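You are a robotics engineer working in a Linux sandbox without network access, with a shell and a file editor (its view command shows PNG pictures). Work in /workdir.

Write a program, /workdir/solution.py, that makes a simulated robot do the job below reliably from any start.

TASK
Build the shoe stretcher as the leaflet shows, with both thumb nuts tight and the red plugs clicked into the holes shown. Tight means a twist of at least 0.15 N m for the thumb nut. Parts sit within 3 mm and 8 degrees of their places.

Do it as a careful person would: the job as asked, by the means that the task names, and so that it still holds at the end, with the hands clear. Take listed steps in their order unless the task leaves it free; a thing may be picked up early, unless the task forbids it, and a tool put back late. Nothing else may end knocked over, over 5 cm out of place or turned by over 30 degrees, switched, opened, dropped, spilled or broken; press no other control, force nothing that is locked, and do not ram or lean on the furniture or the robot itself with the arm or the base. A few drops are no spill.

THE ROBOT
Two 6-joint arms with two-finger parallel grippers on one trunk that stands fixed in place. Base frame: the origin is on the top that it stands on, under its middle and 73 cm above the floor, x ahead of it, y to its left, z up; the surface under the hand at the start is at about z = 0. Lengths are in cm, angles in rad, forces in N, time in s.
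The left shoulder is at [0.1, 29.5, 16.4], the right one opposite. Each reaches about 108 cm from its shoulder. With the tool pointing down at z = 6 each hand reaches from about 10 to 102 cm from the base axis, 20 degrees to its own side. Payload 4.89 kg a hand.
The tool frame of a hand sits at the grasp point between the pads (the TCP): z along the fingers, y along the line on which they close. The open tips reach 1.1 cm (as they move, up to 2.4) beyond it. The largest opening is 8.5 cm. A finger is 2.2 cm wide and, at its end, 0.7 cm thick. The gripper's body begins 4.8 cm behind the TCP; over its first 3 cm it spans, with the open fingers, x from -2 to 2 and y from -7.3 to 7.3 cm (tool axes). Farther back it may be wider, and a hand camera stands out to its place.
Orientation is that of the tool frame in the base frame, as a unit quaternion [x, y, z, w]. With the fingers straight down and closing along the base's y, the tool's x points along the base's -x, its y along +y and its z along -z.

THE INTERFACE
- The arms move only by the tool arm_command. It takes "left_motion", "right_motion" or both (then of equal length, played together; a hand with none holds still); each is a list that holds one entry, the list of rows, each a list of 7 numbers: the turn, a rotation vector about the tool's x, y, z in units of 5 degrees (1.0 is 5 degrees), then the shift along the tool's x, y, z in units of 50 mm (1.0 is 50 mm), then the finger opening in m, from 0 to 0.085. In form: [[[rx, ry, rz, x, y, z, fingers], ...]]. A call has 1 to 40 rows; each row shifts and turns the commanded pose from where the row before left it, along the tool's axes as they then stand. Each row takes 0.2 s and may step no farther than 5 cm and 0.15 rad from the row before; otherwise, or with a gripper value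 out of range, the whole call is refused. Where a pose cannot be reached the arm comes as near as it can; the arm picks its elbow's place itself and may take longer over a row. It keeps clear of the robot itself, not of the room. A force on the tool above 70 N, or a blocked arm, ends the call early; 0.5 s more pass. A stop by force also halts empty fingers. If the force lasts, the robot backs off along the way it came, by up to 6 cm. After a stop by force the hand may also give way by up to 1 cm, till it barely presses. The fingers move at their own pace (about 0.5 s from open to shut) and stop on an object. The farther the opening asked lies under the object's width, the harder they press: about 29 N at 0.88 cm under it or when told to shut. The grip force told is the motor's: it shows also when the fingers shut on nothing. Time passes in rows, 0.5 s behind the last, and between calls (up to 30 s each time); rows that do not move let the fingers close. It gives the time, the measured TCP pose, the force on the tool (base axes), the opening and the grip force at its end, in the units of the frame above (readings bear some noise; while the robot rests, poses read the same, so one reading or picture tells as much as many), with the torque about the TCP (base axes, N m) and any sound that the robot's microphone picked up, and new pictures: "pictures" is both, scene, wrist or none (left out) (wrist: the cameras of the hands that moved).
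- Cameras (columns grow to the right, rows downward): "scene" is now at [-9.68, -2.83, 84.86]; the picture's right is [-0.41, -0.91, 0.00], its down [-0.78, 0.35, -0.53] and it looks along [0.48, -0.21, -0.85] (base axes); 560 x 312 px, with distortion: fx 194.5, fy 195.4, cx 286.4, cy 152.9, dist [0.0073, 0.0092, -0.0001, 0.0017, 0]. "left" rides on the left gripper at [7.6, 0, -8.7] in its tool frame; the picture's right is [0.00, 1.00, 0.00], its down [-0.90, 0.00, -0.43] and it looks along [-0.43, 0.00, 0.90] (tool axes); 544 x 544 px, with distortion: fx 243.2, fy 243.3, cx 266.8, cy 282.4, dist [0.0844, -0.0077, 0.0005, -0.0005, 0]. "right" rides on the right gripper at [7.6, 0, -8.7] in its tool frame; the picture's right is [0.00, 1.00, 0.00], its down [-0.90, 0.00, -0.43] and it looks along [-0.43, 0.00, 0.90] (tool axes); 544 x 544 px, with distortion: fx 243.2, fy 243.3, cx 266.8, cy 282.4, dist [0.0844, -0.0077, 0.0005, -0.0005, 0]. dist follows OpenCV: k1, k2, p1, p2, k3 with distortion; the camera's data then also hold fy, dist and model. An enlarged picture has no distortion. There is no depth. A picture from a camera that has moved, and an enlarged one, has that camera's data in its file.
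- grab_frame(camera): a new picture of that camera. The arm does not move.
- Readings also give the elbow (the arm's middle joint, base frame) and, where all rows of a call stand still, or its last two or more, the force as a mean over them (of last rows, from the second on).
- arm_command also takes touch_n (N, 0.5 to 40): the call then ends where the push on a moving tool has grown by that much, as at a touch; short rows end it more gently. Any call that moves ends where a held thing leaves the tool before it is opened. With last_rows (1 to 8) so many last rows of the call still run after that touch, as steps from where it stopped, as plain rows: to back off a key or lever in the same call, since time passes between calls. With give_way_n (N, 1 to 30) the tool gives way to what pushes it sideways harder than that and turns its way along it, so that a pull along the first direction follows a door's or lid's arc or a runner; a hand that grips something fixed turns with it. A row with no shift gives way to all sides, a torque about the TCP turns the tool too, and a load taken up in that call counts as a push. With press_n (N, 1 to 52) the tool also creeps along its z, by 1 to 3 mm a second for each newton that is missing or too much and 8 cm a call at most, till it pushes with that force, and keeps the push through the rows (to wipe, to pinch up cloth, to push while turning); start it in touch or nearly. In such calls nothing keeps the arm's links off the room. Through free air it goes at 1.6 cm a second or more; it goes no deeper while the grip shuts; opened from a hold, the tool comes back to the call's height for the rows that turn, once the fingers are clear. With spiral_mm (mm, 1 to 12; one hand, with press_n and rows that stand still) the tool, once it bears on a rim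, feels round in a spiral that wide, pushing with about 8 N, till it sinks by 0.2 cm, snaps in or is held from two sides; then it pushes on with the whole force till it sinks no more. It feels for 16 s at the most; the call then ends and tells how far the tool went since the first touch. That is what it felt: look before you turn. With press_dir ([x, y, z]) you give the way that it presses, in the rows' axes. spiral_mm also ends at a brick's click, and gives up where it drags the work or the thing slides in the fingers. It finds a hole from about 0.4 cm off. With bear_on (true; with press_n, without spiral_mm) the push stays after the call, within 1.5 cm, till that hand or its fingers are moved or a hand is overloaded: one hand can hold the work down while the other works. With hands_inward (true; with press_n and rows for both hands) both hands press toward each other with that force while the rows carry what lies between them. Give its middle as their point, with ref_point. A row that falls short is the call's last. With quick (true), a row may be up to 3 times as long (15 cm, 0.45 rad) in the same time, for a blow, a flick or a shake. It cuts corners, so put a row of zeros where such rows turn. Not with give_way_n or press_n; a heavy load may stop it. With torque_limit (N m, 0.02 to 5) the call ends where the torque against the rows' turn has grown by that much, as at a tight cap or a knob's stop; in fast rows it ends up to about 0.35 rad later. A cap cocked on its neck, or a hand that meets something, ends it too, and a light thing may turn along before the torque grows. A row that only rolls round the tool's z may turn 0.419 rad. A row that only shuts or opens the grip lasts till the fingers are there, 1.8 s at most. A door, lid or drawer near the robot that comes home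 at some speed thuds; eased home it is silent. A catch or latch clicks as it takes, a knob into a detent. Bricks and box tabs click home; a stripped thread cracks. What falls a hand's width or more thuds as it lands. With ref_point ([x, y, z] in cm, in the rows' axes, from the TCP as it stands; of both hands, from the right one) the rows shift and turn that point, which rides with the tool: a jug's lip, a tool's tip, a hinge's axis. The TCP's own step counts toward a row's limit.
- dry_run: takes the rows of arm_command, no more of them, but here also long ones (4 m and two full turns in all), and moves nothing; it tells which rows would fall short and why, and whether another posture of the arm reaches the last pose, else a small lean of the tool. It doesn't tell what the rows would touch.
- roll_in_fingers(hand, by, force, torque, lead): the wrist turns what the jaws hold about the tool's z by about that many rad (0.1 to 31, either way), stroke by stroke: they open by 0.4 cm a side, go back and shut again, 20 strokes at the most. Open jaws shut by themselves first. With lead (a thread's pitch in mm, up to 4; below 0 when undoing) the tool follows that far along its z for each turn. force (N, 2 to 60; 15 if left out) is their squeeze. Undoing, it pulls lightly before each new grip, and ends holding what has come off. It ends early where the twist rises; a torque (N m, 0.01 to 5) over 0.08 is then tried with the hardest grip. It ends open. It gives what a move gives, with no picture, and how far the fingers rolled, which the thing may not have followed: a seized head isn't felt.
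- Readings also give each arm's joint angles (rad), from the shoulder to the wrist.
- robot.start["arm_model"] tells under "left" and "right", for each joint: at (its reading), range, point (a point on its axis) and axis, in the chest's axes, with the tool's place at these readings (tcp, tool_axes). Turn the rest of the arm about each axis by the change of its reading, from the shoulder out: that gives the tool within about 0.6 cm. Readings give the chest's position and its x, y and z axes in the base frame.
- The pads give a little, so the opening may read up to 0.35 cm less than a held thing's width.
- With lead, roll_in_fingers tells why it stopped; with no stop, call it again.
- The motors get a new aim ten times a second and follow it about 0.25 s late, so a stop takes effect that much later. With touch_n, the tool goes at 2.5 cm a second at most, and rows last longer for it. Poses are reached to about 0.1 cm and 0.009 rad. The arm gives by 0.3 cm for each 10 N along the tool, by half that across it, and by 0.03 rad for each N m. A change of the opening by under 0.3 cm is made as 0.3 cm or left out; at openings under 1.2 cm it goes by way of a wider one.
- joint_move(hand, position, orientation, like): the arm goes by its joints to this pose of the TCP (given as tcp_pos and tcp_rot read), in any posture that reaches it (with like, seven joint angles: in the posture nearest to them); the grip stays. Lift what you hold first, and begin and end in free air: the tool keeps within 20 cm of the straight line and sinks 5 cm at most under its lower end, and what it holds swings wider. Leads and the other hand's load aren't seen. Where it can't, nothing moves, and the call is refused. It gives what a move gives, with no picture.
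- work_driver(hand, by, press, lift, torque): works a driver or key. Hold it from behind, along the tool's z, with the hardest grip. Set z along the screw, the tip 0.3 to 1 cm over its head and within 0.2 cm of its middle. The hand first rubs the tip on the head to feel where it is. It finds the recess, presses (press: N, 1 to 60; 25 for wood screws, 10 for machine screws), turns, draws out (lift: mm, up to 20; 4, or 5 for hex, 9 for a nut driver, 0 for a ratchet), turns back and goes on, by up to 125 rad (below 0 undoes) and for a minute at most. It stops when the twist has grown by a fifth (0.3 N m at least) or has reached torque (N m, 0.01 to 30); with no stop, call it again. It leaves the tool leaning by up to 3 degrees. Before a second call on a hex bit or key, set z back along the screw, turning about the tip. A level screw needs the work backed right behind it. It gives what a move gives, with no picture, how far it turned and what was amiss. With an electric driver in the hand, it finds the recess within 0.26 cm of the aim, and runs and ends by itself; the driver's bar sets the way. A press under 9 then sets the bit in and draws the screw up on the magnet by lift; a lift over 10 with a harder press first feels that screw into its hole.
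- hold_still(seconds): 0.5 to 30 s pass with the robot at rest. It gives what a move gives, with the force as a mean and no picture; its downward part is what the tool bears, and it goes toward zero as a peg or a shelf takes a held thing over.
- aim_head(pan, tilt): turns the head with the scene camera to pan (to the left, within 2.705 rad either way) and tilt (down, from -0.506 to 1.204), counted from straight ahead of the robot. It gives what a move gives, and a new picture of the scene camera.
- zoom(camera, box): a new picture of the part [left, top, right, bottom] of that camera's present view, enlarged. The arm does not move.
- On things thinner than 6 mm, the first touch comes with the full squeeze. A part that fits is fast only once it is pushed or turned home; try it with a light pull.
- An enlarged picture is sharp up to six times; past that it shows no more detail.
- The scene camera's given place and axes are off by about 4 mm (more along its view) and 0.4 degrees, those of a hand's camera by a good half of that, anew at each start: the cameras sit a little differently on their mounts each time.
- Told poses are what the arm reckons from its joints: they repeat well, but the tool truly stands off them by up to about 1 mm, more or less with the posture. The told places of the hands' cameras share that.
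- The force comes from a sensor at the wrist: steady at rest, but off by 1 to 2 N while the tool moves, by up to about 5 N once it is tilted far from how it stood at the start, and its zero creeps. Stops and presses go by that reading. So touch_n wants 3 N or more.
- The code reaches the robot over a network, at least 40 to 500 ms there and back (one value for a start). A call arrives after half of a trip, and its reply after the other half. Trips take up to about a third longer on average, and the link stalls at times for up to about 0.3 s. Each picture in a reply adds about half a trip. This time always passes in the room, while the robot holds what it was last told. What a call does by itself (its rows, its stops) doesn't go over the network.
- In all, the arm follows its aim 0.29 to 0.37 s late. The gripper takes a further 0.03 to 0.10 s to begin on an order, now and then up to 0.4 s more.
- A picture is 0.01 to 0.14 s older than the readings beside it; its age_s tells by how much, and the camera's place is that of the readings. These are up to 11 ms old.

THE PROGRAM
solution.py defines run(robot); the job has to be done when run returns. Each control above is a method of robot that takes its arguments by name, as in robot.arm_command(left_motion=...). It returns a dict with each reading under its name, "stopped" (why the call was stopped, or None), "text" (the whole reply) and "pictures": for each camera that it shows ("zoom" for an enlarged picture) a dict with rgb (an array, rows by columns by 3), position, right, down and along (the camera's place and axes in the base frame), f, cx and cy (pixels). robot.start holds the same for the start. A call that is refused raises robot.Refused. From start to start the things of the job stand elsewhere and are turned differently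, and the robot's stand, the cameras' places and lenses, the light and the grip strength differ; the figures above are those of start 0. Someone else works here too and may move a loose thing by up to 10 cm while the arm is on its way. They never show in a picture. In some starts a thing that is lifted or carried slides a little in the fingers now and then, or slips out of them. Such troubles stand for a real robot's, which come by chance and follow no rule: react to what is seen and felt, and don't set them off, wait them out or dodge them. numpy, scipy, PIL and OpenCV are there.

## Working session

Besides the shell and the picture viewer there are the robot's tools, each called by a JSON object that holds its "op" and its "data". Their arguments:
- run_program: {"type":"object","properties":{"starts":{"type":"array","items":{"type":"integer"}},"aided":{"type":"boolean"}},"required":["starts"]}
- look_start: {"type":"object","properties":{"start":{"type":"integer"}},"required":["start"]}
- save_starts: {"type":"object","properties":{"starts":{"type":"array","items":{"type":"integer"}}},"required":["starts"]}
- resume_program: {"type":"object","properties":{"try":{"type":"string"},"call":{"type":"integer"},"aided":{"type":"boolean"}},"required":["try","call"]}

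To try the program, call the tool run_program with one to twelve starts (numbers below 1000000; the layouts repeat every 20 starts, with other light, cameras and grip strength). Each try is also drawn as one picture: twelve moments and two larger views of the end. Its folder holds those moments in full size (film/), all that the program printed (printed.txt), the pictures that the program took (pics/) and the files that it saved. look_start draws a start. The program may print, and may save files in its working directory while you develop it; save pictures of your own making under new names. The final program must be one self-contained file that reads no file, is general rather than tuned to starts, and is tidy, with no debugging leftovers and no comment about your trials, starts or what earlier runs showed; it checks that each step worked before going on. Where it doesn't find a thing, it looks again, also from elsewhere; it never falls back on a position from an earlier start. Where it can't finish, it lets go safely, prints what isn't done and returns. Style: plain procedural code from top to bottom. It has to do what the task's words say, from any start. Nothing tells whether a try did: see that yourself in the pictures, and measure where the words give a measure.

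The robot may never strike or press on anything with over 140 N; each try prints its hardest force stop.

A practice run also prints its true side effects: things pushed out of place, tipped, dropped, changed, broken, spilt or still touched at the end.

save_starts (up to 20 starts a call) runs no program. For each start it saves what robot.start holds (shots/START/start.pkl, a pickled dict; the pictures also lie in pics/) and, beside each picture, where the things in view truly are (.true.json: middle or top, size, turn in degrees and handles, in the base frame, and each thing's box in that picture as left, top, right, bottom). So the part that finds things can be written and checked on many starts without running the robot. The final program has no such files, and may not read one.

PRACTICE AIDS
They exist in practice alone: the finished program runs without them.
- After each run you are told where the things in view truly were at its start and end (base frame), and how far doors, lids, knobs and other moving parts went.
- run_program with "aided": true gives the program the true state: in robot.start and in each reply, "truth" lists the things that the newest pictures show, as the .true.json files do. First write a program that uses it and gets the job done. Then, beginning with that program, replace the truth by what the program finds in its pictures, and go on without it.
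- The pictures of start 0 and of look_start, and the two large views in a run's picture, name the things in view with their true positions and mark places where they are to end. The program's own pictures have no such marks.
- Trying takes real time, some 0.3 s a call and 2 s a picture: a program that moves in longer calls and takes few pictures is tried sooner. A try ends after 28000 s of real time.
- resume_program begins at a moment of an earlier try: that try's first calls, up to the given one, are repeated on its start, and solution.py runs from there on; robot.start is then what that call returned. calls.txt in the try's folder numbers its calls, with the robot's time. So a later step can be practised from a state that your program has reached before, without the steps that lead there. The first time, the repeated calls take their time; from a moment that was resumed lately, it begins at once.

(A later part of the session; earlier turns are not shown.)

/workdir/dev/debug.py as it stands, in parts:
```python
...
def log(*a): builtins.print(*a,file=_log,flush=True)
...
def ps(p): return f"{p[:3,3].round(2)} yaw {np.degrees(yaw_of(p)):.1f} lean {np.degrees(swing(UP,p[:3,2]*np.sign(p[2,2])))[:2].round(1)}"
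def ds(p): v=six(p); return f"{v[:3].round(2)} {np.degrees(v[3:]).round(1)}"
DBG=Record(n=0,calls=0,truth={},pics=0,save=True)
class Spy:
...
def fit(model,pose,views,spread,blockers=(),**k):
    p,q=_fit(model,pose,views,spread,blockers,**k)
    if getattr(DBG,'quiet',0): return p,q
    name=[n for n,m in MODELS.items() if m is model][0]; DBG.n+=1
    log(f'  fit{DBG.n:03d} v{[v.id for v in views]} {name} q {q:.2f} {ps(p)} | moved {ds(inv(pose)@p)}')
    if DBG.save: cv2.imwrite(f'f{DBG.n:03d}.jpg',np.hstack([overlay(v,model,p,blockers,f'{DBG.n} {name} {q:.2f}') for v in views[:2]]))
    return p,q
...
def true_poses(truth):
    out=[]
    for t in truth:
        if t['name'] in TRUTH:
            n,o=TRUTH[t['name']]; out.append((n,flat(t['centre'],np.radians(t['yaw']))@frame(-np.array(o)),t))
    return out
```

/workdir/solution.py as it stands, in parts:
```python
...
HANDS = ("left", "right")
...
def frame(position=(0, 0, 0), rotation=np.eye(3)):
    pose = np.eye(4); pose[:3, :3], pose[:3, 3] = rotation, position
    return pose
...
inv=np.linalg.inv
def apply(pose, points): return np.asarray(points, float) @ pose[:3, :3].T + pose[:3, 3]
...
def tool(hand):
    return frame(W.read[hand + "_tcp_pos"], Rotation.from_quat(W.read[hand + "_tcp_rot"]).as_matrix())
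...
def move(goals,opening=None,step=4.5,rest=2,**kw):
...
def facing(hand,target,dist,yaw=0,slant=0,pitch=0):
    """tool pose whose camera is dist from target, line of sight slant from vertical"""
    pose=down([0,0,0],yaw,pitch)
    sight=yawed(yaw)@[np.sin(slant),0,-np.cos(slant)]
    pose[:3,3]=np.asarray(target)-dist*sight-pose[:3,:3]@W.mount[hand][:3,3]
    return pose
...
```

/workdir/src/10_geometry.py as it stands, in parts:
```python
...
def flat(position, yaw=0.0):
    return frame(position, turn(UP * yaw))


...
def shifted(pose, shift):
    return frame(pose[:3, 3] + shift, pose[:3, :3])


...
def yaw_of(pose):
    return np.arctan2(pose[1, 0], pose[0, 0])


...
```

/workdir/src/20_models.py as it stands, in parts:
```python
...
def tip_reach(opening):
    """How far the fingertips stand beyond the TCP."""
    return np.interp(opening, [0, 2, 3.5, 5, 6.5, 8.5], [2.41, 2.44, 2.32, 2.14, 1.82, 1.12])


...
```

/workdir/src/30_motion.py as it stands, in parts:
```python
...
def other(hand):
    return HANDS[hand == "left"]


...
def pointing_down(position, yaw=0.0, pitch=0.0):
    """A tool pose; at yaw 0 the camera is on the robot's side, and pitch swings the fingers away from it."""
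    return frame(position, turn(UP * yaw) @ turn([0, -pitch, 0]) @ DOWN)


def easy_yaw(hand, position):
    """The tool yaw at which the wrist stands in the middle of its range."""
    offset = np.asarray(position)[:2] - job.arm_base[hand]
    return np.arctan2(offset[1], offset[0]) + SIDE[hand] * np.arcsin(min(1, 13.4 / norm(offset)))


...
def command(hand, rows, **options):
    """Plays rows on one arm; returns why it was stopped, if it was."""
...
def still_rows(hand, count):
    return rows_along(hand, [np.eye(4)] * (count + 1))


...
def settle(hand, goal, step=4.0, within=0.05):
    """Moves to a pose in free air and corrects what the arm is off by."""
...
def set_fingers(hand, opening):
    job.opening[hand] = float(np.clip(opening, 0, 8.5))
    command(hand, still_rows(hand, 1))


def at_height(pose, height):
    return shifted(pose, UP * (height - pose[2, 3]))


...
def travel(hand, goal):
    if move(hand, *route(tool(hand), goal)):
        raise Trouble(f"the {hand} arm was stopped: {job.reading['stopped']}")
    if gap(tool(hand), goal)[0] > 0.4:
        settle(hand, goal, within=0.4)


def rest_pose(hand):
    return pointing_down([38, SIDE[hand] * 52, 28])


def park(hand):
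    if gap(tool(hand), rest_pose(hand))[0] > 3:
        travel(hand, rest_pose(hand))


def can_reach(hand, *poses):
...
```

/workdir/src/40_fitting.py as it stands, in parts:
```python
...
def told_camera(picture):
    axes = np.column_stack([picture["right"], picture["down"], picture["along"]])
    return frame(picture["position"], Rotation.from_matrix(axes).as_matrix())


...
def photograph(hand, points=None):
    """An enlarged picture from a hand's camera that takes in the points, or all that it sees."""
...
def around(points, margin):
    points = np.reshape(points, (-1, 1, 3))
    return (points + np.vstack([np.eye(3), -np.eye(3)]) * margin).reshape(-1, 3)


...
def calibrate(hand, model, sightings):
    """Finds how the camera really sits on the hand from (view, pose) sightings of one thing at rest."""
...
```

```bash
cd /workdir; cat > dev/explore1.py <<'E'

RESTING=[1,1,0.1,0.01,0.01,0.3]
HELD=[0.3,0.1,0.15,0.04,0.08,0.08]
def kind(name): return name.rstrip(' 123')
def grip_pose(x,y,tip,w,yaw): return pointing_down([x,y,tip+tip_reach(w)],yaw)
def others(*names): return [(MODELS[kind(n)],p) for n,p in job.poses.items() if n not in names]
def look(hand,name,spread=RESTING,points=None,**k):
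    m=MODELS[kind(name)]; p=job.poses[name]
    v=photograph(hand,around(apply(p,m.corners if points is None else points),0.8))
    job.poses[name],q=fit(m,p,[v],spread,others(name),**k)
    return v
def look_held(hand,name):
    m=MODELS[kind(name)]; p=tool(hand)@job.held
    v=photograph(hand,around(apply(p,m.corners),0.6))
    p=v.tool@job.held
    job.poses[name],q=fit(m,p,[v],HELD,pivot=v.tool@frame([0,0,1.8]))
    new=inv(v.tool)@job.poses[name]; log('  held change',ds(inv(job.held)@new)); job.held=new
def pick(hand,name,grip,w,spare=1.6):
    log('== pick',name,hand)
    park(other(hand))
    job.opening[hand]=w+spare
    top=MODELS[kind(name)].corners[:,2].max()
    travel(hand,shifted(job.poses[name]@grip,UP*6))
    look(hand,name)
    settle(hand,shifted(job.poses[name]@grip,UP*(min(top,3)+.5)))
    look(hand,name,reaches=(.2,.15,.1))
    move(hand,job.poses[name]@grip,step=0.6,touch_n=10)
    job.held=inv(tool(hand))@job.poses[name]
    set_fingers(hand,max(0,w-1.2))
    move(hand,shifted(tool(hand),UP*1.5),step=0.3)
    move(hand,shifted(tool(hand),UP*3),step=1.5)
    job.reading=job.robot.hold_still(seconds=0.6)
    look_held(hand,name)
def refresh():
    for n,s in job.done.items(): job.poses[n]=job.poses['spindle']@s
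def place(hand,name,seat,entry,stop,offset,points,target='spindle'):
    log('== place',name,hand)
    goal=lambda h,off=(0,0,0): job.poses[target]@shifted(seat,UP*h+off)@inv(job.held)
    travel(hand,goal(entry+1.0,offset))
    look_held(hand,name)
    look(hand,target,points=points)
    if target=='spindle': refresh()
    settle(hand,goal(entry+1.0),within=0.2)
    look_held(hand,name)
    settle(hand,goal(entry+0.3))
    look_held(hand,name)
    settle(hand,goal(entry+0.2))
    move(hand,goal(stop),step=0.15,touch_n=5)
    log('  reached',ds(inv(job.poses[target]@seat)@tool(hand)@job.held))
    look_held(hand,name)
    log('  reached',ds(inv(job.poses[target]@seat)@tool(hand)@job.held))
def leave(hand,w,spare=0.8):
    set_fingers(hand,w+spare); move(hand,shifted(tool(hand),UP*5),step=1.5)
def side_look(name,tag):
    h='right' if gap(tool('right'),rest_pose('right'))[0]<3 else 'left'
def press(hand,point,yaw,force):
    job.opening[hand]=0
    travel(hand,pointing_down(point+UP*(2.41+1.2),yaw))
    move(hand,pointing_down(point+UP*(2.41-1.2),yaw),step=0.15,touch_n=4)
    log('  touch at',tool(hand)[2,3]-2.41-point[2])
    for f in force:
        command(hand,still_rows(hand,5),press_n=f)
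        log('  pressed',f,tool(hand)[2,3]-2.41-point[2])
    move(hand,shifted(tool(hand),UP*5))
def begin(robot):
    job.robot=Spy(robot); job.reading=robot.start
    job.opening={h:8.5 for h in HANDS}; job.camera_error={h:np.eye(4) for h in HANDS}
    job.mount={h:inv(tool(h))@told_camera(robot.start['pictures'][h]) for h in HANDS}
    job.arm_base={h:np.array(robot.start['arm_model'][h]['point'][0][:2]) for h in HANDS}
    job.poses={}; job.done={}
    for h in HANDS:
        move(h,at_height(tool(h),38),pointing_down([42,SIDE[h]*27,30],0,-0.3))
    T={}
    for h in HANDS:
        photograph(h)
        for n,p,t in true_poses(DBG.last_truth): T[(n,tuple(t['centre']))]=p
    cnt={}
    for (n,_),p in T.items():
        if n in('nut','plug'): cnt[n]=cnt.get(n,0)+1; n=f'{n} {cnt[n]}'
        job.poses[n]=p; log(n,ps(p))
def calib(hand):
    park(other(hand)); S=job.poses['spindle']; c=apply(S,[2,0,3]); e=easy_yaw(hand,c); seen=[]
    m=MODELS['spindle']
    for yaw,slant,pitch in [(-1.8,.2,0),(-.9,.1,-.4),(0,.5,.35),(0.3,.1,0),(.9,.1,-.4),(1.8,.2,0)]:
        g=facing(hand,c,21,e+yaw,slant,pitch)
        if not can_reach(hand,g): continue
        travel(hand,g)
        v=photograph(hand,around(apply(S,m.corners),1))
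        p,q=fit(m,S,[v],[1,1,.5,.03,.03,.2],others('spindle'),reaches=(.7,.5,.35,.25,.15,.1,.1)); seen.append((v,p))
    p,r=calibrate(hand,m,seen); log('calib',hand,ds(job.camera_error[hand]),ps(p),r); job.poses['spindle']=p
    for v,_ in seen: fit(m,p,[v],[1,1,.5,.03,.03,.2],others('spindle'),reaches=(.2,.1,.1))
def run(robot):
    begin(robot)
    calib('right'); calib('left')
    for name,hand,s in (('left half','left',1),('right half','right',-1)):
        pick(hand,name,grip_pose(4.9,s*.35,1.15,3.9,0),3.9)
        seat=frame([0,s*STUD_Y,SEAT])
        place(hand,name,seat,5.6,0.55,np.array([0,s*7,0]),box((-11,9),(-3,3),(0,6)))
        leave(hand,3.9,0.3)
        job.poses[name]=job.poses['spindle']@seat; look(hand,name,[.2,.2,.4,.03,.05,.05]); log(' seat',ds(inv(job.poses['spindle']@seat)@job.poses[name]))
        press(hand,apply(job.poses['spindle']@seat,[5.0,s*0.6,TOE_TOP]),yaw_of(job.poses['spindle'])+np.pi/2,[10,20])
        job.done[name]=seat; refresh()
        look(hand,'spindle'); look(hand,name,[.2,.2,.4,.03,.05,.05]); log(' seat',ds(inv(job.poses['spindle']@seat)@job.poses[name]))
    hand='left'
    pick(hand,'plate',grip_pose(0,0,0.0,2.8,np.pi/2),2.8)
    seat=frame([0,0,SEAT+HUMP])
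    place(hand,'plate',seat,1.4,-0.1,np.array([0,0,2]),box((-3,3),(-3,3),(4,6)))
    leave(hand,2.8); job.done['plate']=seat; refresh(); look(hand,'plate',[.2,.2,.4,.03,.05,.05])
    for name,s in (('nut 1',1),('nut 2',-1)):
        job.poses[name]=flat(job.poses[name][:3,3],yaw_of(job.poses['spindle']))
        pick(hand,name,grip_pose(0,0,0.5,2.3,0),2.3)
        seat=frame([0,s*STUD_Y,SEAT+HUMP+PLATE_THICK])
        place(hand,name,seat,1.1,0.3,np.array([0,0,2]),box((-3,3),(-3,3),(4,6)))
        for k in range(3):
            job.reading=job.robot.roll_in_fingers(hand=hand,by=20,force=15,torque=0.07,lead=1.0)
            job.opening[hand]=3.1
        leave(hand,2.3); job.done[name]=seat; refresh(); look(hand,'spindle'); refresh(); look(hand,name,[.2,.2,.6,.03,.05,.05]); log(' seat',ds(inv(job.poses['spindle']@seat)@job.poses[name]))
    hand='right'
    pick(hand,'heel',grip_pose(0,0,1.6,5.2,0),5.2)
    seat=frame([HEEL_PIN_X,0,SEAT])
    place(hand,'heel',seat,4.1,-0.4,np.array([3,-6,0]),box((-18,1),(-3,3),(0,6)))
    command(hand,still_rows(hand,5),press_n=15)
    leave(hand,5.2); job.done['heel']=seat; refresh(); look(hand,'heel',[.2,.2,.4,.03,.05,.05])
    for name,s,k in (('plug 1',1,0),('plug 2',-1,1),('plug 3',1,2)):
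        job.poses[name]=flat(job.poses[name][:3,3],yaw_of(job.poses['spindle']))
        pick(hand,name,grip_pose(0,0,0.15,1.7,np.pi),1.7)
        half='left half' if s>0 else 'right half'
        seat=frame([PLUG_HOLES[k][0],s*PLUG_HOLES[k][1],TOE_TOP])
        place(hand,name,seat,0.9,0.0,np.array([0,0,2]),box((4,13),(-2,2),(2.6,)),half)
        for f in (8,15,25,35,45): command(hand,still_rows(hand,4),press_n=f)
        leave(hand,1.7); job.done[name]=job.done[half]@seat; refresh(); look(hand,name,[.2,.2,.6,.03,.05,.05])
    park(hand)
E
cat > mk.sh <<'E'
#!/bin/bash
# usage: mk.sh [extra files]  -> solution.py
cd /workdir; cat src/*.py "$@" > solution.py; python -m py_compile solution.py && wc -l solution.py
E
chmod +x mk.sh; ./mk.sh dev/debug.py dev/explore1.py
```

```text
731 solution.py
```

{"op": "run_program", "data": {"starts": [8,11,6], "aided": true}}

```text
start 8: the program crashed; ended at 157 s after 109 calls; force stops 1, the hardest at 86 N; side effects: stretcher near is still touched; picture: runs/009_start8/film.png
truly, at the start (base frame, cm): stretcher spindle middle [29.0, -0.5, 4.0], turned -90.0 degrees; left wooden toe half middle [29.8, 25.9, 3.1], turned -86.0 degrees; right wooden toe half middle [24.4, -26.9, 3.1], turned -105.0 degrees; brass hinge plate middle [42.5, 7.0, 1.9], turned -90.0 degrees; wooden heel block middle [41.0, -1.8, 3.1], turned -18.0 degrees; thumb nut middle [37.2, 16.6, 1.7], turned -124.0 degrees; thumb nut middle [45.3, 30.0, 1.7], turned 101.0 degrees; stretcher leaflet middle [61.6, -5.2, 13.3], turned -89.0 degrees; drilled plug block middle [40.5, -29.0, 1.9], turned -90.0 degrees; blue work board middle [34.5, -3.0, 0.9], turned -90.0 degrees
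truly, at the end (base frame, cm): stretcher spindle middle [29.0, -0.5, 3.9], turned -90.0 degrees; left wooden toe half middle [31.4, -10.9, 3.5], turned -90.0 degrees; right wooden toe half middle [26.6, -10.8, 5.4], turned -89.0 degrees; brass hinge plate middle [42.5, 7.0, 1.8], turned -90.0 degrees; wooden heel block middle [41.0, -1.8, 3.1], turned -18.0 degrees; thumb nut middle [37.2, 16.6, 1.7], turned -124.0 degrees; thumb nut middle [45.3, 30.0, 1.7], turned 101.0 degrees; red bunion plug middle [40.5, -29.0, 3.0], turned -90.0 degrees; red bunion plug middle [40.5, -33.6, 3.0], turned -90.0 degrees; blue work board middle [34.5, -3.0, 0.9], turned -90.0 degrees; drilled plug block middle [40.5, -29.0, 1.9], turned -90.0 degrees; stretcher leaflet middle [61.6, -5.2, 13.3], turned -89.0 degrees
Traceback (most recent call last):
  File "solution.py", line 700, in run
    press(hand,apply(job.poses['spindle']@seat,[5.0,s*0.6,TOE_TOP]),yaw_of(job.poses['spindle'])+np.pi/2,[10,20])
    ~~~~~^^^^^^^^^^^^^^^^^^^^^^^^^^^^^^^^^^^^^^^^^^^^^^^^^^^^^^^^^^^^^^^^^^^^^^^^^^^^^^^^^^^^^^^^^^^^^^^^^^^^^^^^
  File "solution.py", line 657, in press
    travel(hand,pointing_down(point+UP*(2.41+1.2),yaw))
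    ~~~~~~^^^^^^^^^^^^^^^^^^^^^^^^^^^^^^^^^^^^^^^^^^^^^
  File "solution.py", line 373, in travel
    raise Trouble(f"the {hand} arm was stopped: {job.reading['stopped']}")
<run_path>.Trouble: the right arm was stopped: stopped in row 18 (right hand): the force on the tool passed its limit at 86 N (the readings are from after the stop); the commanded pose is now the measured one

start 11: the program crashed; ended at 182 s after 115 calls; force stops 1, the hardest at 70 N; side effects: none; picture: runs/009_start11/film.png
truly, at the start (base frame, cm): stretcher spindle middle [28.6, 1.5, 4.0], turned -90.0 degrees; left wooden toe half middle [29.2, 27.9, 3.1], turned -86.0 degrees; right wooden toe half middle [26.8, -28.6, 3.1], turned -60.0 degrees; brass hinge plate middle [42.0, 9.1, 1.9], turned -90.0 degrees; wooden heel block middle [39.9, -2.3, 3.1], turned -33.0 degrees; thumb nut middle [35.5, 12.6, 1.7], turned -3.0 degrees; thumb nut middle [19.4, 28.2, 1.7], turned -118.0 degrees; stretcher leaflet middle [60.5, -3.0, 13.3], turned -90.0 degrees; drilled plug block middle [40.3, -26.9, 1.9], turned -90.0 degrees; blue work board middle [34.1, -1.0, 0.9], turned -90.0 degrees
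truly, at the end (base frame, cm): stretcher spindle middle [28.4, 1.5, 4.0], turned -92.0 degrees; left wooden toe half middle [29.3, 26.9, 3.1], turned -92.0 degrees; right wooden toe half middle [24.2, -9.3, 4.0], turned -123.0 degrees; brass hinge plate middle [42.0, 9.1, 1.9], turned -90.0 degrees; wooden heel block middle [39.9, -2.3, 3.1], turned -33.0 degrees; thumb nut middle [35.5, 12.6, 1.7], turned -3.0 degrees; red bunion plug middle [40.3, -26.9, 3.0], turned -90.0 degrees; red bunion plug middle [40.4, -31.5, 3.0], turned -90.0 degrees; blue work board middle [34.1, -1.0, 0.9], turned -90.0 degrees; drilled plug block middle [40.3, -26.9, 1.9], turned -90.0 degrees; stretcher leaflet middle [60.5, -3.0, 13.3], turned -90.0 degrees
Traceback (most recent call last):
  File "solution.py", line 700, in run
    press(hand,apply(job.poses['spindle']@seat,[5.0,s*0.6,TOE_TOP]),yaw_of(job.poses['spindle'])+np.pi/2,[10,20])
    ~~~~~^^^^^^^^^^^^^^^^^^^^^^^^^^^^^^^^^^^^^^^^^^^^^^^^^^^^^^^^^^^^^^^^^^^^^^^^^^^^^^^^^^^^^^^^^^^^^^^^^^^^^^^^
  File "solution.py", line 657, in press
    travel(hand,pointing_down(point+UP*(2.41+1.2),yaw))
    ~~~~~~^^^^^^^^^^^^^^^^^^^^^^^^^^^^^^^^^^^^^^^^^^^^^
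  File "solution.py", line 373, in travel
    raise Trouble(f"the {hand} arm was stopped: {job.reading['stopped']}")
<run_path>.Trouble: the right arm was stopped: stopped in row 18 (right hand): the force on the tool passed its limit at 70 N (the readings are from after the stop); the commanded pose is now the measured one

start 6: the program crashed; ended at 68 s after 49 calls; force stops 0; side effects: none; picture: runs/009_start6/film.png
truly, at the start (base frame, cm): stretcher spindle middle [23.6, 4.9, 4.0], turned -89.0 degrees; left wooden toe half middle [24.2, 31.3, 3.1], turned -85.0 degrees; right wooden toe half middle [20.9, -19.8, 3.1], turned 78.0 degrees; brass hinge plate middle [37.0, 12.6, 1.9], turned -89.0 degrees; wooden heel block middle [39.8, 4.6, 3.1], turned -73.0 degrees; thumb nut middle [33.7, 7.0, 1.7], turned 128.0 degrees; thumb nut middle [31.9, 26.3, 1.7], turned -4.0 degrees; red bunion plug middle [35.3, -18.8, 3.0], turned -89.0 degrees; red bunion plug middle [35.4, -23.4, 3.0], turned -89.0 degrees; red bunion plug middle [35.4, -28.0, 3.0], turned -89.0 degrees; stretcher leaflet middle [55.5, 2.0, 13.3], turned -90.0 degrees; blue work board middle [29.1, 2.5, 0.9], turned -89.0 degrees; drilled plug block middle [35.4, -23.4, 1.9], turned -89.0 degrees
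truly, at the end (base frame, cm): stretcher spindle middle [23.6, 4.9, 4.0], turned -89.0 degrees; left wooden toe half middle [24.2, 31.3, 3.1], turned -85.0 degrees; right wooden toe half middle [20.9, -19.8, 3.1], turned 78.0 degrees; brass hinge plate middle [37.0, 12.6, 1.9], turned -89.0 degrees; wooden heel block middle [39.8, 4.6, 3.1], turned -73.0 degrees; thumb nut middle [33.7, 7.0, 1.7], turned 128.0 degrees; thumb nut middle [31.9, 26.3, 1.7], turned -4.0 degrees; red bunion plug middle [35.3, -18.8, 3.0], turned -89.0 degrees; red bunion plug middle [35.4, -23.4, 3.0], turned -89.0 degrees; red bunion plug middle [35.4, -28.0, 3.0], turned -89.0 degrees; blue work board middle [29.1, 2.5, 0.9], turned -89.0 degrees; drilled plug block middle [35.4, -23.4, 1.9], turned -89.0 degrees; stretcher leaflet middle [55.5, 2.0, 13.3], turned -90.0 degrees
Traceback (most recent call last):
  File "solution.py", line 695, in run
    pick(hand,name,grip_pose(4.9,s*.35,1.15,3.9,0),3.9)
    ~~~~^^^^^^^^^^^^^^^^^^^^^^^^^^^^^^^^^^^^^^^^^^^^^^^
  File "solution.py", line 624, in pick
    settle(hand,shifted(job.poses[name]@grip,UP*(min(top,3)+.5)))
    ~~~~~~^^^^^^^^^^^^^^^^^^^^^^^^^^^^^^^^^^^^^^^^^^^^^^^^^^^^^^^
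  File "solution.py", line 352, in settle
    raise Trouble(f"the {hand} arm falls short")
<run_path>.Trouble: the left arm falls short
```

```bash
cd /workdir; cut -c1-230 runs/009_start8/log.txt | sed -n '14,200p'
```

```text
plug 3 [ 40.5 -33.6   2.8] yaw -90.0 lean [0. 0.]
   #5 t9 L 11  [38.07 52.05 28.05] y-0.1 F[-0.22, 0.14, -0.27] T[0.07, -0.01, 0.0] w8.53 g0.1 
      > left joints allow a turn about the tool's z of: [2.269, -3.665]
   #7 t12 R 13  [ 30.48 -10.04  15.77] y-64.8 F[-0.23, -0.12, -0.24] T[0.03, -0.09, 0.0] w8.53 g0.0 
      > right joints allow a turn about the tool's z of: [1.222, -4.712]
  fit001 v[3] spindle q 0.84 [28.93 -4.82  1.4 ] yaw -90.1 lean [-0.1  0.4] | moved [-0.18 -0.07  0.35] [-0.4 -0.1 -0.1]
   #10 t15 R 12  [30.38 -7.21 13.86] y-13.6 F[0.09, -0.32, 0.04] T[0.04, -0.11, 0.01] w8.53 g0.0 
      > right joints allow a turn about the tool's z of: [2.269, -3.665]
  fit002 v[4] spindle q 0.81 [28.83 -5.06  1.5 ] yaw -90.0 lean [-0.1  0.3] | moved [ 0.06 -0.17  0.45] [-0.3 -0.1 -0. ]
   #13 t19 R 13  [28.96 -6.89 16.75] y38.1 F[-0.34, 0.3, -0.94] T[-0.01, -0.12, -0.03] w8.53 g0.1 
      > right joints allow a turn about the tool's z of: [2.967, -2.967]
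  fit003 v[5] spindle q 0.72 [28.76 -5.35  1.25] yaw -90.1 lean [-0.  -0.1] | moved [ 0.35 -0.24  0.2 ] [ 0.1 -0.  -0.1]
   #16 t22 R 8  [32.05 -2.51 16.09] y55.0 F[0.43, -0.46, -0.23] T[0.08, 0.05, 0.01] w8.53 g0.0 
      > right joints allow a turn about the tool's z of: [3.316, -2.793]
  fit004 v[6] spindle q 0.86 [28.88 -5.38  1.41] yaw -90.0 lean [-0.   0.1] | moved [ 0.38 -0.12  0.36] [-0.1 -0.  -0. ]
   #19 t25 R 10  [28.93 -5.59 13.96] y89.4 F[1.25, -0.31, 0.17] T[0.11, 0.15, -0.06] w8.53 g0.0 
      > right joints allow a turn about the tool's z of: [3.665, -2.269]
  fit005 v[7] spindle q 0.84 [29.07 -5.34  1.52] yaw -90.0 lean [0.2 0.1] | moved [0.34 0.07 0.47] [-0.1  0.2  0. ]
   #22 t28 R 12  [26.28 -5.   15.79] y141.2 F[0.03, -0.49, -0.41] T[0.09, -0.06, 0.0] w8.53 g0.1 
      > right joints allow a turn about the tool's z of: [4.712, -1.222]
  fit006 v[8] spindle q 0.86 [29.32 -5.3   1.41] yaw -90.0 lean [0.2 0.1] | moved [0.3  0.32 0.36] [-0.1  0.2 -0. ]
calib right [-0.05  0.2   0.38] [0.  0.1 0. ] [29.06 -5.11  1.12] yaw -90.0 lean [0.  0.2] 1.5307619491790547
  fit007 v[3] spindle q 0.84 [29.07 -5.12  1.14] yaw -90.1 lean [0.  0.3] | moved [0.01 0.01 0.01] [-0.1 -0.  -0.1]
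  fit008 v[4] spindle q 0.81 [29.03 -5.1   1.13] yaw -90.1 lean [0.  0.3] | moved [-0.   -0.03  0.01] [-0.1 -0.  -0. ]
  fit009 v[5] spindle q 0.72 [29.07 -5.1   1.12] yaw -90.0 lean [ 0.1 -0. ] | moved [-0.01  0.01 -0.  ] [0.2 0.  0. ]
  fit010 v[6] spindle q 0.86 [29.07 -5.11  1.15] yaw -90.0 lean [0.  0.2] | moved [0.   0.01 0.03] [-0. -0.  0.]
  fit011 v[7] spindle q 0.84 [29.07 -5.14  1.14] yaw -90.0 lean [0.1 0.2] | moved [0.03 0.01 0.02] [-0.  0.  0.]
  fit012 v[8] spindle q 0.86 [29.05 -5.1   1.14] yaw -90.0 lean [0.  0.2] | moved [-0.01 -0.01  0.02] [ 0. -0.  0.]
   #24 t34 R 23  [ 38.18 -51.92  28.05] y0.2 F[0.21, -0.17, 0.09] T[0.0, 0.05, -0.01] w8.53 g0.1 
      > right joints allow a turn about the tool's z of: [3.665, -2.269]
   #26 t39 L 24  [25.98 -8.68 15.97] y-153.9 F[-0.11, -0.26, 0.0] T[0.0, -0.05, -0.01] w8.53 g0.0 
      > left joints allow a turn about the tool's z of: [1.222, -4.712]
  fit013 v[9] spindle q 0.85 [28.9  -4.83  1.02] yaw -90.0 lean [0.  0.4] | moved [-0.28 -0.16 -0.1 ] [-0.2 -0.   0. ]
   #29 t43 L 12  [28.75 -8.61 14.02] y-102.0 F[1.02, -1.13, -0.69] T[0.16, 0.16, 0.07] w8.53 g0.1 
      > left joints allow a turn about the tool's z of: [2.269, -3.665]
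  fit014 v[10] spindle q 0.84 [28.78 -4.9   1.05] yaw -90.0 lean [-0.1  0.1] | moved [-0.21 -0.28 -0.07] [ 0.1 -0.1 -0. ]
   #32 t46 L 13  [29.13 -7.19 16.98] y-50.8 F[-1.59, -0.24, -0.59] T[0.01, -0.25, 0.02] w8.53 g0.0 
      > left joints allow a turn about the tool's z of: [2.967, -2.967]
  fit015 v[11] spindle q 0.75 [28.77 -5.04  0.98] yaw -90.1 lean [-0.  -0.2] | moved [-0.07 -0.28 -0.14] [ 0.3 -0.1 -0.1]
   #35 t49 L 8  [ 33.78 -10.1   16.38] y-33.2 F[-0.11, -0.18, 0.02] T[0.05, -0.01, 0.0] w8.53 g0.1 
      > left joints allow a turn about the tool's z of: [3.316, -2.793]
  fit016 v[12] spindle q 0.82 [28.74 -5.08  1.04] yaw -90.1 lean [0.  0.4] | moved [-0.03 -0.32 -0.08] [-0.2 -0.  -0. ]
   #38 t52 L 10  [30.53 -6.99 14.01] y1.2 F[2.49, 0.9, 0.65] T[-0.15, 0.25, 0.09] w8.53 g0.1 
      > left joints allow a turn about the tool's z of: [3.665, -2.269]
  fit017 v[13] spindle q 0.81 [28.83 -5.19  1.06] yaw -90.0 lean [0.  0.5] | moved [ 0.08 -0.23 -0.06] [-0.3 -0.   0. ]
   #41 t55 L 12  [31.1  -4.37 15.97] y52.5 F[0.08, -0.26, -0.09] T[0.03, 0.03, -0.01] w8.53 g0.1 
      > left joints allow a turn about the tool's z of: [4.712, -1.222]
  fit018 v[14] spindle q 0.84 [28.98 -5.18  1.04] yaw -90.0 lean [0.1 0.3] | moved [ 0.07 -0.08 -0.09] [-0.1  0.   0. ]
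calib left [0.17 0.08 0.05] [ 0.  -0.  -0.1] [28.91 -5.01  1.01] yaw -90.0 lean [0.  0.3] 1.2951178210843055
  fit019 v[9] spindle q 0.85 [28.89 -5.    1.01] yaw -90.0 lean [0.1 0.4] | moved [-0.01 -0.02  0.  ] [-0.1  0.1  0. ]
  fit020 v[10] spindle q 0.84 [28.92 -5.01  1.  ] yaw -90.0 lean [-0.   0.1] | moved [-0.    0.01 -0.01] [ 0.1 -0.   0. ]
  fit021 v[11] spindle q 0.75 [28.95 -5.01  1.  ] yaw -90.1 lean [-0.  -0.1] | moved [ 0.    0.04 -0.01] [ 0.4 -0.1 -0.1]
  fit022 v[12] spindle q 0.82 [28.89 -5.    1.03] yaw -90.0 lean [0.  0.4] | moved [-0.01 -0.01  0.02] [-0.1  0.  -0. ]
  fit023 v[13] spindle q 0.81 [28.9  -5.02  1.01] yaw -90.0 lean [-0.   0.5] | moved [ 0.01 -0.01  0.  ] [-0.2 -0.   0. ]
  fit024 v[14] spindle q 0.84 [28.91 -5.02  1.02] yaw -90.0 lean [0.1 0.3] | moved [ 0.01 -0.    0.01] [0.  0.1 0. ]
== pick left half left
   #43 t61 L 23  [29.69 26.68 10.53] y-85.7 F[0.42, -0.14, -0.43] T[0.04, 0.0, -0.03] w5.52 g0.0 
      > left joints allow a turn about the tool's z of: [1.571, -4.363]
  fit025 v[15] left half q 0.80 [29.04 31.61  1.02] yaw -86.0 lean [0.  0.1] | moved [-0.04 -0.01  0.02] [-0.1  0.   0. ]
   #45 t63 L 3  [29.8  26.71  7.91] y-86.2 F[0.29, -0.24, -0.16] T[0.09, -0.01, -0.01] w5.52 g0.1 
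      > left joints allow a turn about the tool's z of: [1.571, -4.363]
   #46 t64 L 3  [29.79 26.71  7.91] y-86.2 F[-0.04, -0.23, 0.1] T[0.05, 0.02, -0.01] w5.52 g0.0 
      > left joints allow a turn about the tool's z of: [1.571, -4.363]
   #47 t65 L 3  [29.7  26.77  7.99] y-85.7 F[0.06, -0.05, 0.06] T[0.02, 0.03, 0.0] w5.52 g0.0 
      > left joints allow a turn about the tool's z of: [1.571, -4.363]
   #48 t66 L 3  [29.69 26.77  7.99] y-85.7 F[0.19, -0.14, -0.1] T[0.05, 0.04, 0.0] w5.52 g0.0 
      > left joints allow a turn about the tool's z of: [1.571, -4.363]
  fit026 v[16] left half q 0.82 [29.02 31.57  1.02] yaw -86.0 lean [0.  0.1] | moved [ 0.03 -0.02  0.  ] [-0.  0. -0.]
   #50 t69 L 8 {'touch_n': 10} [29.74 26.76  4.39] y-86.2 F[-0.01, -0.21, 0.01] T[0.04, 0.03, 0.0] w5.52 g0.0 
      > left joints allow a turn about the tool's z of: [1.571, -4.363]
   #51 t70 L 1  [29.73 26.76  4.4 ] y-86.2 F[-0.55, -0.22, 1.1] T[0.09, 0.04, -0.01] w3.88 g43.6 
      > left joints allow a turn about the tool's z of: [1.571, -4.363]
   #52 t73 L 8  [29.74 26.76  5.9 ] y-86.2 F[-0.13, -0.08, -1.43] T[-0.01, -0.03, -0.02] w3.88 g43.7 
      > left joints allow a turn about the tool's z of: [1.571, -4.363]
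   #53 t74 L 5  [29.72 26.73  8.88] y-86.2 F[-0.12, -0.02, -1.22] T[0.01, 0.06, -0.03] w3.88 g43.7 
      > left joints allow a turn about the tool's z of: [1.571, -4.363]
  fit027 v[17] left half q 0.83 [29.03 31.59  5.52] yaw -86.2 lean [0.1 0.2] | moved [-0.11  0.02 -0.03] [-0.1  0.  -0.1]
  held change [-0.11  0.02 -0.03] [-0.1  0.  -0.1]
== place left half left
   #56 t80 L 17  [ 38.31 -10.05  11.17] y-90.2 F[0.14, -0.38, -1.46] T[0.03, -0.01, 0.0] w3.88 g44.2 
      > left joints allow a turn about the tool's z of: [2.269, -3.84]
  fit028 v[18] left half q 0.82 [37.95 -5.17  7.79] yaw -90.1 lean [0.1 0.3] | moved [ 0.    0.01 -0.  ] [ 0. -0. -0.]
  held change [ 0.    0.01 -0.  ] [ 0. -0. -0.]
  fit029 v[19] spindle q 0.74 [28.86 -5.05  0.99] yaw -89.9 lean [-0.1  0.3] | moved [ 0.04 -0.05 -0.02] [-0.1 -0.1  0.1]
   #59 t82 L 4  [ 31.39 -10.01  11.31] y-90.2 F[-0.57, -0.23, -1.14] T[0.04, 0.04, 0.01] w3.88 g43.9 
      > left joints allow a turn about the tool's z of: [2.269, -3.665]
  fit030 v[20] left half q 0.83 [31.03 -5.12  7.93] yaw -90.2 lean [0.1 0.3] | moved [ 0. -0. -0.] [-0.1 -0.   0. ]
  held change [ 0. -0. -0.] [-0.1 -0.   0. ]
   #61 t83 L 3  [31.41 -9.95 10.6 ] y-90.2 F[0.09, -0.15, -1.1] T[0.03, 0.0, 0.0] w3.88 g43.7 
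      > left joints allow a turn about the tool's z of: [2.269, -3.665]
   #62 t84 L 3  [31.4  -9.94 10.56] y-89.7 F[0.09, -0.22, -0.95] T[0.05, 0.03, 0.0] w3.88 g43.7 
      > left joints allow a turn about the tool's z of: [2.269, -3.665]
   #63 t86 L 3  [ 31.33 -10.06  10.63] y-90.2 F[0.21, -0.08, -0.95] T[-0.01, 0.05, -0.01] w3.88 g43.8 
      > left joints allow a turn about the tool's z of: [2.269, -3.665]
   #64 t87 L 3  [31.38 -9.97 10.6 ] y-90.2 F[0.14, -0.28, -1.14] T[0.06, 0.02, -0.01] w3.88 g43.7 
      > left joints allow a turn about the tool's z of: [2.269, -3.665]
  fit031 v[21] left half q 0.83 [31.04 -5.07  7.19] yaw -90.2 lean [0.1 0.3] | moved [-0.  0.  0.] [ 0.  0. -0.]
  held change [-0.  0.  0.] [ 0.  0. -0.]
   #66 t88 L 3  [31.39 -9.94 10.54] y-89.7 F[0.1, -0.16, -1.15] T[0.05, 0.01, -0.02] w3.88 g43.6 
      > left joints allow a turn about the tool's z of: [2.269, -3.665]
   #67 t90 L 3  [ 31.41 -10.06  10.48] y-89.7 F[0.09, -0.27, -1.22] T[0.01, 0.02, -0.02] w3.88 g43.8 
      > left joints allow a turn about the tool's z of: [2.269, -3.665]
   #68 t91 L 3  [31.3  -9.95 10.47] y-90.2 F[-0.1, -0.16, -1.07] T[0.03, 0.0, -0.02] w3.88 g44.2 
      > left joints allow a turn about the tool's z of: [2.269, -3.665]
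   #69 t92 L 3  [31.41 -9.97 10.53] y-90.2 F[-0.18, -0.23, -1.27] T[0.01, 0.0, -0.03] w3.88 g43.7 
      > left joints allow a turn about the tool's z of: [2.269, -3.665]
   #70 t100 L 38 {'touch_n': 5} [31.39 -9.98  5.19] y-89.7 F[0.06, -0.32, 0.62] T[0.1, 0.07, 0.0] w3.88 g44.0 
      > left joints allow a turn about the tool's z of: [2.269, -3.665]
  reached [-0.02  0.02  0.5 ] [-0.   0.1  0.3]
  fit032 v[22] left half q 0.78 [30.99 -5.12  1.83] yaw -89.8 lean [0.1 0.3] | moved [-0.    0.01  0.  ] [ 0.   0.  -0.1]
  held change [-0.    0.01  0.  ] [ 0.   0.  -0.1]
  reached [-0.02  0.03  0.51] [0.  0.1 0.2]
   #72 t102 L 1  [31.37 -9.98  5.15] y-89.8 F[0.15, -0.12, 0.75] T[0.06, 0.05, -0.02] w4.24 g0.1 
      > left joints allow a turn about the tool's z of: [2.269, -3.665]
   #73 t104 L 6  [31.4  -9.99 10.13] y-89.7 F[-0.17, -0.12, -0.38] T[0.03, -0.03, -0.03] w4.24 g0.0 
      > left joints allow a turn about the tool's z of: [2.269, -3.665]
  fit033 v[23] left half q 0.78 [31.01 -5.09  1.41] yaw -89.7 lean [ 0.1 -0.6] | moved [0.05 0.05 0.13] [0.9 0.1 0.2]
 seat [0.05 0.05 0.13] [0.9 0.1 0.2]
   #75 t109 L 19  [ 31.58 -10.07   7.47] y0.1 F[0.12, -0.52, -0.32] T[0.03, 0.04, 0.02] w0.0 g31.3 
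      > left joints allow a turn about the tool's z of: [3.84, -2.094]
   #76 t111 L 18 {'touch_n': 4} [ 31.58 -10.08   6.33] y0.1 F[0.0, -0.3, 0.7] T[0.04, -0.01, 0.0] w0.0 g31.2 stopped in row 10 (left hand): the force on the tool changed by as much as was asked; the commanded pose now lies on the 
      > left joints allow a turn about the tool's z of: [3.84, -2.094] | stopped in row 10 (left hand): the force on the tool changed by as much as was asked; the commanded pose now lies on the row's line, as far along as the tool
  touch at 0.03935799058556988
   #77 t113 L 5 {'press_n': 10} [ 31.58 -10.08   6.32] y0.1 F[-1.61, 1.95, 9.42] T[0.09, 0.07, 0.01] w0.0 g33.7 
      > left joints allow a turn about the tool's z of: [3.84, -2.094]
  pressed 10 0.029357990585570093
   #78 t115 L 5 {'press_n': 20} [ 31.59 -10.09   6.32] y0.1 F[-3.12, 4.12, 18.08] T[0.12, 0.09, 0.0] w0.0 g34.5 
      > left joints allow a turn about the tool's z of: [3.84, -2.094]
  pressed 20 0.029357990585570093
   #79 t116 L 4  [ 31.59 -10.09  10.46] y0.1 F[-0.38, 0.1, -0.42] T[0.05, -0.03, -0.02] w0.0 g32.4 
      > left joints allow a turn about the tool's z of: [3.84, -2.094]
  fit034 v[24] spindle q 0.76 [28.95 -5.04  1.01] yaw -90.0 lean [ 0.1 -0.1] | moved [-0.    0.09  0.02] [ 0.5  0.1 -0.1]
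  fit035 v[25] left half q 0.86 [30.98 -5.09  1.4 ] yaw -89.7 lean [0.2 0.4] | moved [0.05 0.01 0.12] [-0.   0.2  0.3]
 seat [ 0.05 -0.08  0.09] [-0.5  0.1  0.4]
== pick right half right
   #82 t121 L 21  [38.17 52.03 27.73] y-0.3 F[-0.3, -0.06, -0.22] T[0.09, -0.1, -0.02] w0.0 g31.8 
      > left joints allow a turn about the tool's z of: [2.269, -3.665]
   #83 t126 R 19  [ 24.56 -26.07  10.45] y-105.1 F[0.41, -0.13, -0.46] T[0.0, -0.03, 0.0] w5.52 g0.0 
      > right joints allow a turn about the tool's z of: [1.047, -4.887]
  fit036 v[26] right half q 0.80 [ 26.34 -21.47   1.09] yaw -105.3 lean [-0.1 -0.1] | moved [-0.04  0.12  0.09] [ 0.1 -0.  -0.3]
   #85 t128 R 3  [ 24.77 -26.19   8.  ] y-105.1 F[0.21, -0.04, -0.8] T[-0.02, -0.04, 0.01] w5.52 g0.0 
      > right joints allow a turn about the tool's z of: [1.047, -4.887]
   #86 t129 R 3  [ 24.77 -26.09   8.  ] y-105.5 F[0.3, 0.52, -0.26] T[-0.07, 0.04, 0.01] w5.52 g0.1 
      > right joints allow a turn about the tool's z of: [1.047, -4.887]
   #87 t130 R 3  [ 24.67 -26.07   8.  ] y-105.5 F[-0.31, -0.27, -0.2] T[0.04, -0.07, 0.01] w5.52 g0.0 
      > right joints allow a turn about the tool's z of: [1.047, -4.887]
  fit037 v[27] right half q 0.82 [ 26.36 -21.49   1.11] yaw -105.3 lean [ 0.  -0.1] | moved [0.01 0.02 0.03] [0.  0.1 0. ]
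   #89 t133 R 8 {'touch_n': 10} [ 24.7  -26.18   4.6 ] y-105.0 F[0.1, 0.04, -0.03] T[0.0, 0.01, 0.0] w5.52 g0.1 
      > right joints allow a turn about the tool's z of: [1.047, -4.887]
   #90 t134 R 1  [ 24.69 -26.18   4.64] y-105.0 F[-0.48, -0.07, 1.57] T[-0.07, 0.05, -0.01] w3.88 g43.7 
      > right joints allow a turn about the tool's z of: [1.047, -4.887]
   #91 t136 R 8  [ 24.67 -26.19   6.06] y-105.0 F[-0.51, -0.53, -1.77] T[0.06, -0.1, -0.03] w3.88 g44.2 
      > right joints allow a turn about the tool's z of: [1.047, -4.887]
   #92 t138 R 4  [ 24.68 -26.2    9.02] y-105.1 F[-0.28, -0.13, -1.92] T[0.0, 0.04, -0.02] w3.88 g43.9 
      > right joints allow a turn about the tool's z of: [1.047, -4.887]
  fit038 v[28] right half q 0.84 [ 26.39 -21.47   5.52] yaw -105.0 lean [ 0.  -0.4] | moved [-0.09 -0.14  0.01] [0.2 0.2 0.4]
  held change [-0.09 -0.14  0.01] [0.2 0.2 0.4]
== place right half right
   #95 t142 R 11  [ 19.63 -10.01  11.33] y-90.2 F[0.38, -0.17, -1.86] T[0.03, 0.0, 0.01] w3.88 g43.5 
      > right joints allow a turn about the tool's z of: [0.698, -5.411]
  fit039 v[29] right half q 0.81 [20.02 -5.1   7.78] yaw -90.1 lean [-0.5  0.2] | moved [ 0.   -0.02  0.  ] [-0.2  0.   0.1]
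  held change [ 0.   -0.02  0.  ] [-0.2  0.   0.1]
  fit040 v[30] spindle q 0.67 [29.09 -5.16  1.12] yaw -90.2 lean [0.  0.1] | moved [0.12 0.14 0.11] [-0.2 -0.1 -0.2]
   #98 t144 R 4  [ 26.75 -10.26  11.51] y-90.2 F[0.45, -0.41, -1.2] T[0.01, -0.05, 0.0] w3.88 g43.9 
      > right joints allow a turn about the tool's z of: [0.698, -5.236]
  fit041 v[31] right half q 0.84 [27.13 -5.29  8.01] yaw -90.2 lean [0. 0.] | moved [-0.    0.01  0.  ] [ 0.1  0.  -0. ]
  held change [-0.    0.01  0.  ] [ 0.1  0.  -0. ]
   #100 t145 R 3  [ 26.75 -10.14  10.81] y-90.6 F[0.0, -0.19, -1.06] T[-0.01, 0.01, 0.0] w3.88 g43.8 
      > right joints allow a turn about the tool's z of: [0.698, -5.236]
   #101 t146 R 3  [ 26.75 -10.14  10.82] y-90.3 F[0.09, -0.44, -1.0] T[0.06, -0.01, -0.02] w3.88 g43.4 
      > right joints allow a turn about the tool's z of: [0.698, -5.236]
  fit042 v[32] right half q 0.85 [27.11 -5.18  7.32] yaw -90.1 lean [0. 0.] | moved [ 0. -0. -0.] [ 0. -0.  0.]
  held change [ 0. -0. -0.] [ 0. -0.  0.]
   #103 t148 R 3  [ 26.75 -10.22  10.76] y-90.2 F[-0.28, -0.44, -1.07] T[0.06, -0.03, -0.01] w3.88 g43.8 
      > right joints allow a turn about the tool's z of: [0.698, -5.236]
   #104 t149 R 38 {'touch_n': 5} [ 26.71 -10.2   10.46] y-90.2 F[-0.6, -0.2, -0.4] T[0.15, 0.02, 0.03] w3.88 g44.0 stopped in row 5 (right hand): the force on the tool changed by as much as was asked; the commanded pose now lies o
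      > right joints allow a turn about the tool's z of: [0.698, -5.236] | stopped in row 5 (right hand): the force on the tool changed by as much as was asked; the commanded pose now lies on the row's line, as far along as the to
  reached [ 0.01 -0.05  5.54] [0.  0.1 0.2]
  fit043 v[33] right half q 0.84 [27.1  -5.2   6.99] yaw -89.9 lean [0.5 0.2] | moved [-0.01 -0.02  0.04] [-0.1  0.4  0.1]
  held change [-0.01 -0.02  0.04] [-0.1  0.4  0.1]
  reached [-0.01 -0.07  5.58] [-0.1  0.5  0.3]
   #106 t151 R 1  [ 26.72 -10.2   10.46] y-90.2 F[0.14, -0.44, -0.21] T[0.07, 0.0, 0.0] w4.2 g0.1 
      > right joints allow a turn about the tool's z of: [0.698, -5.236]
   #107 t153 R 6  [ 26.75 -10.24  15.51] y-90.2 F[0.31, -0.05, -0.56] T[-0.05, 0.06, -0.02] w4.2 g0.2 
      > right joints allow a turn about the tool's z of: [0.698, -5.236]
  fit044 v[34] right half q 0.38 [27.02 -5.06  2.63] yaw -89.2 lean [ 0.2 -0.4] | moved [-0.09  0.03  1.21] [0.6 0.2 1. ]
 seat [-0.09  0.03  1.21] [0.6 0.2 1. ]
```

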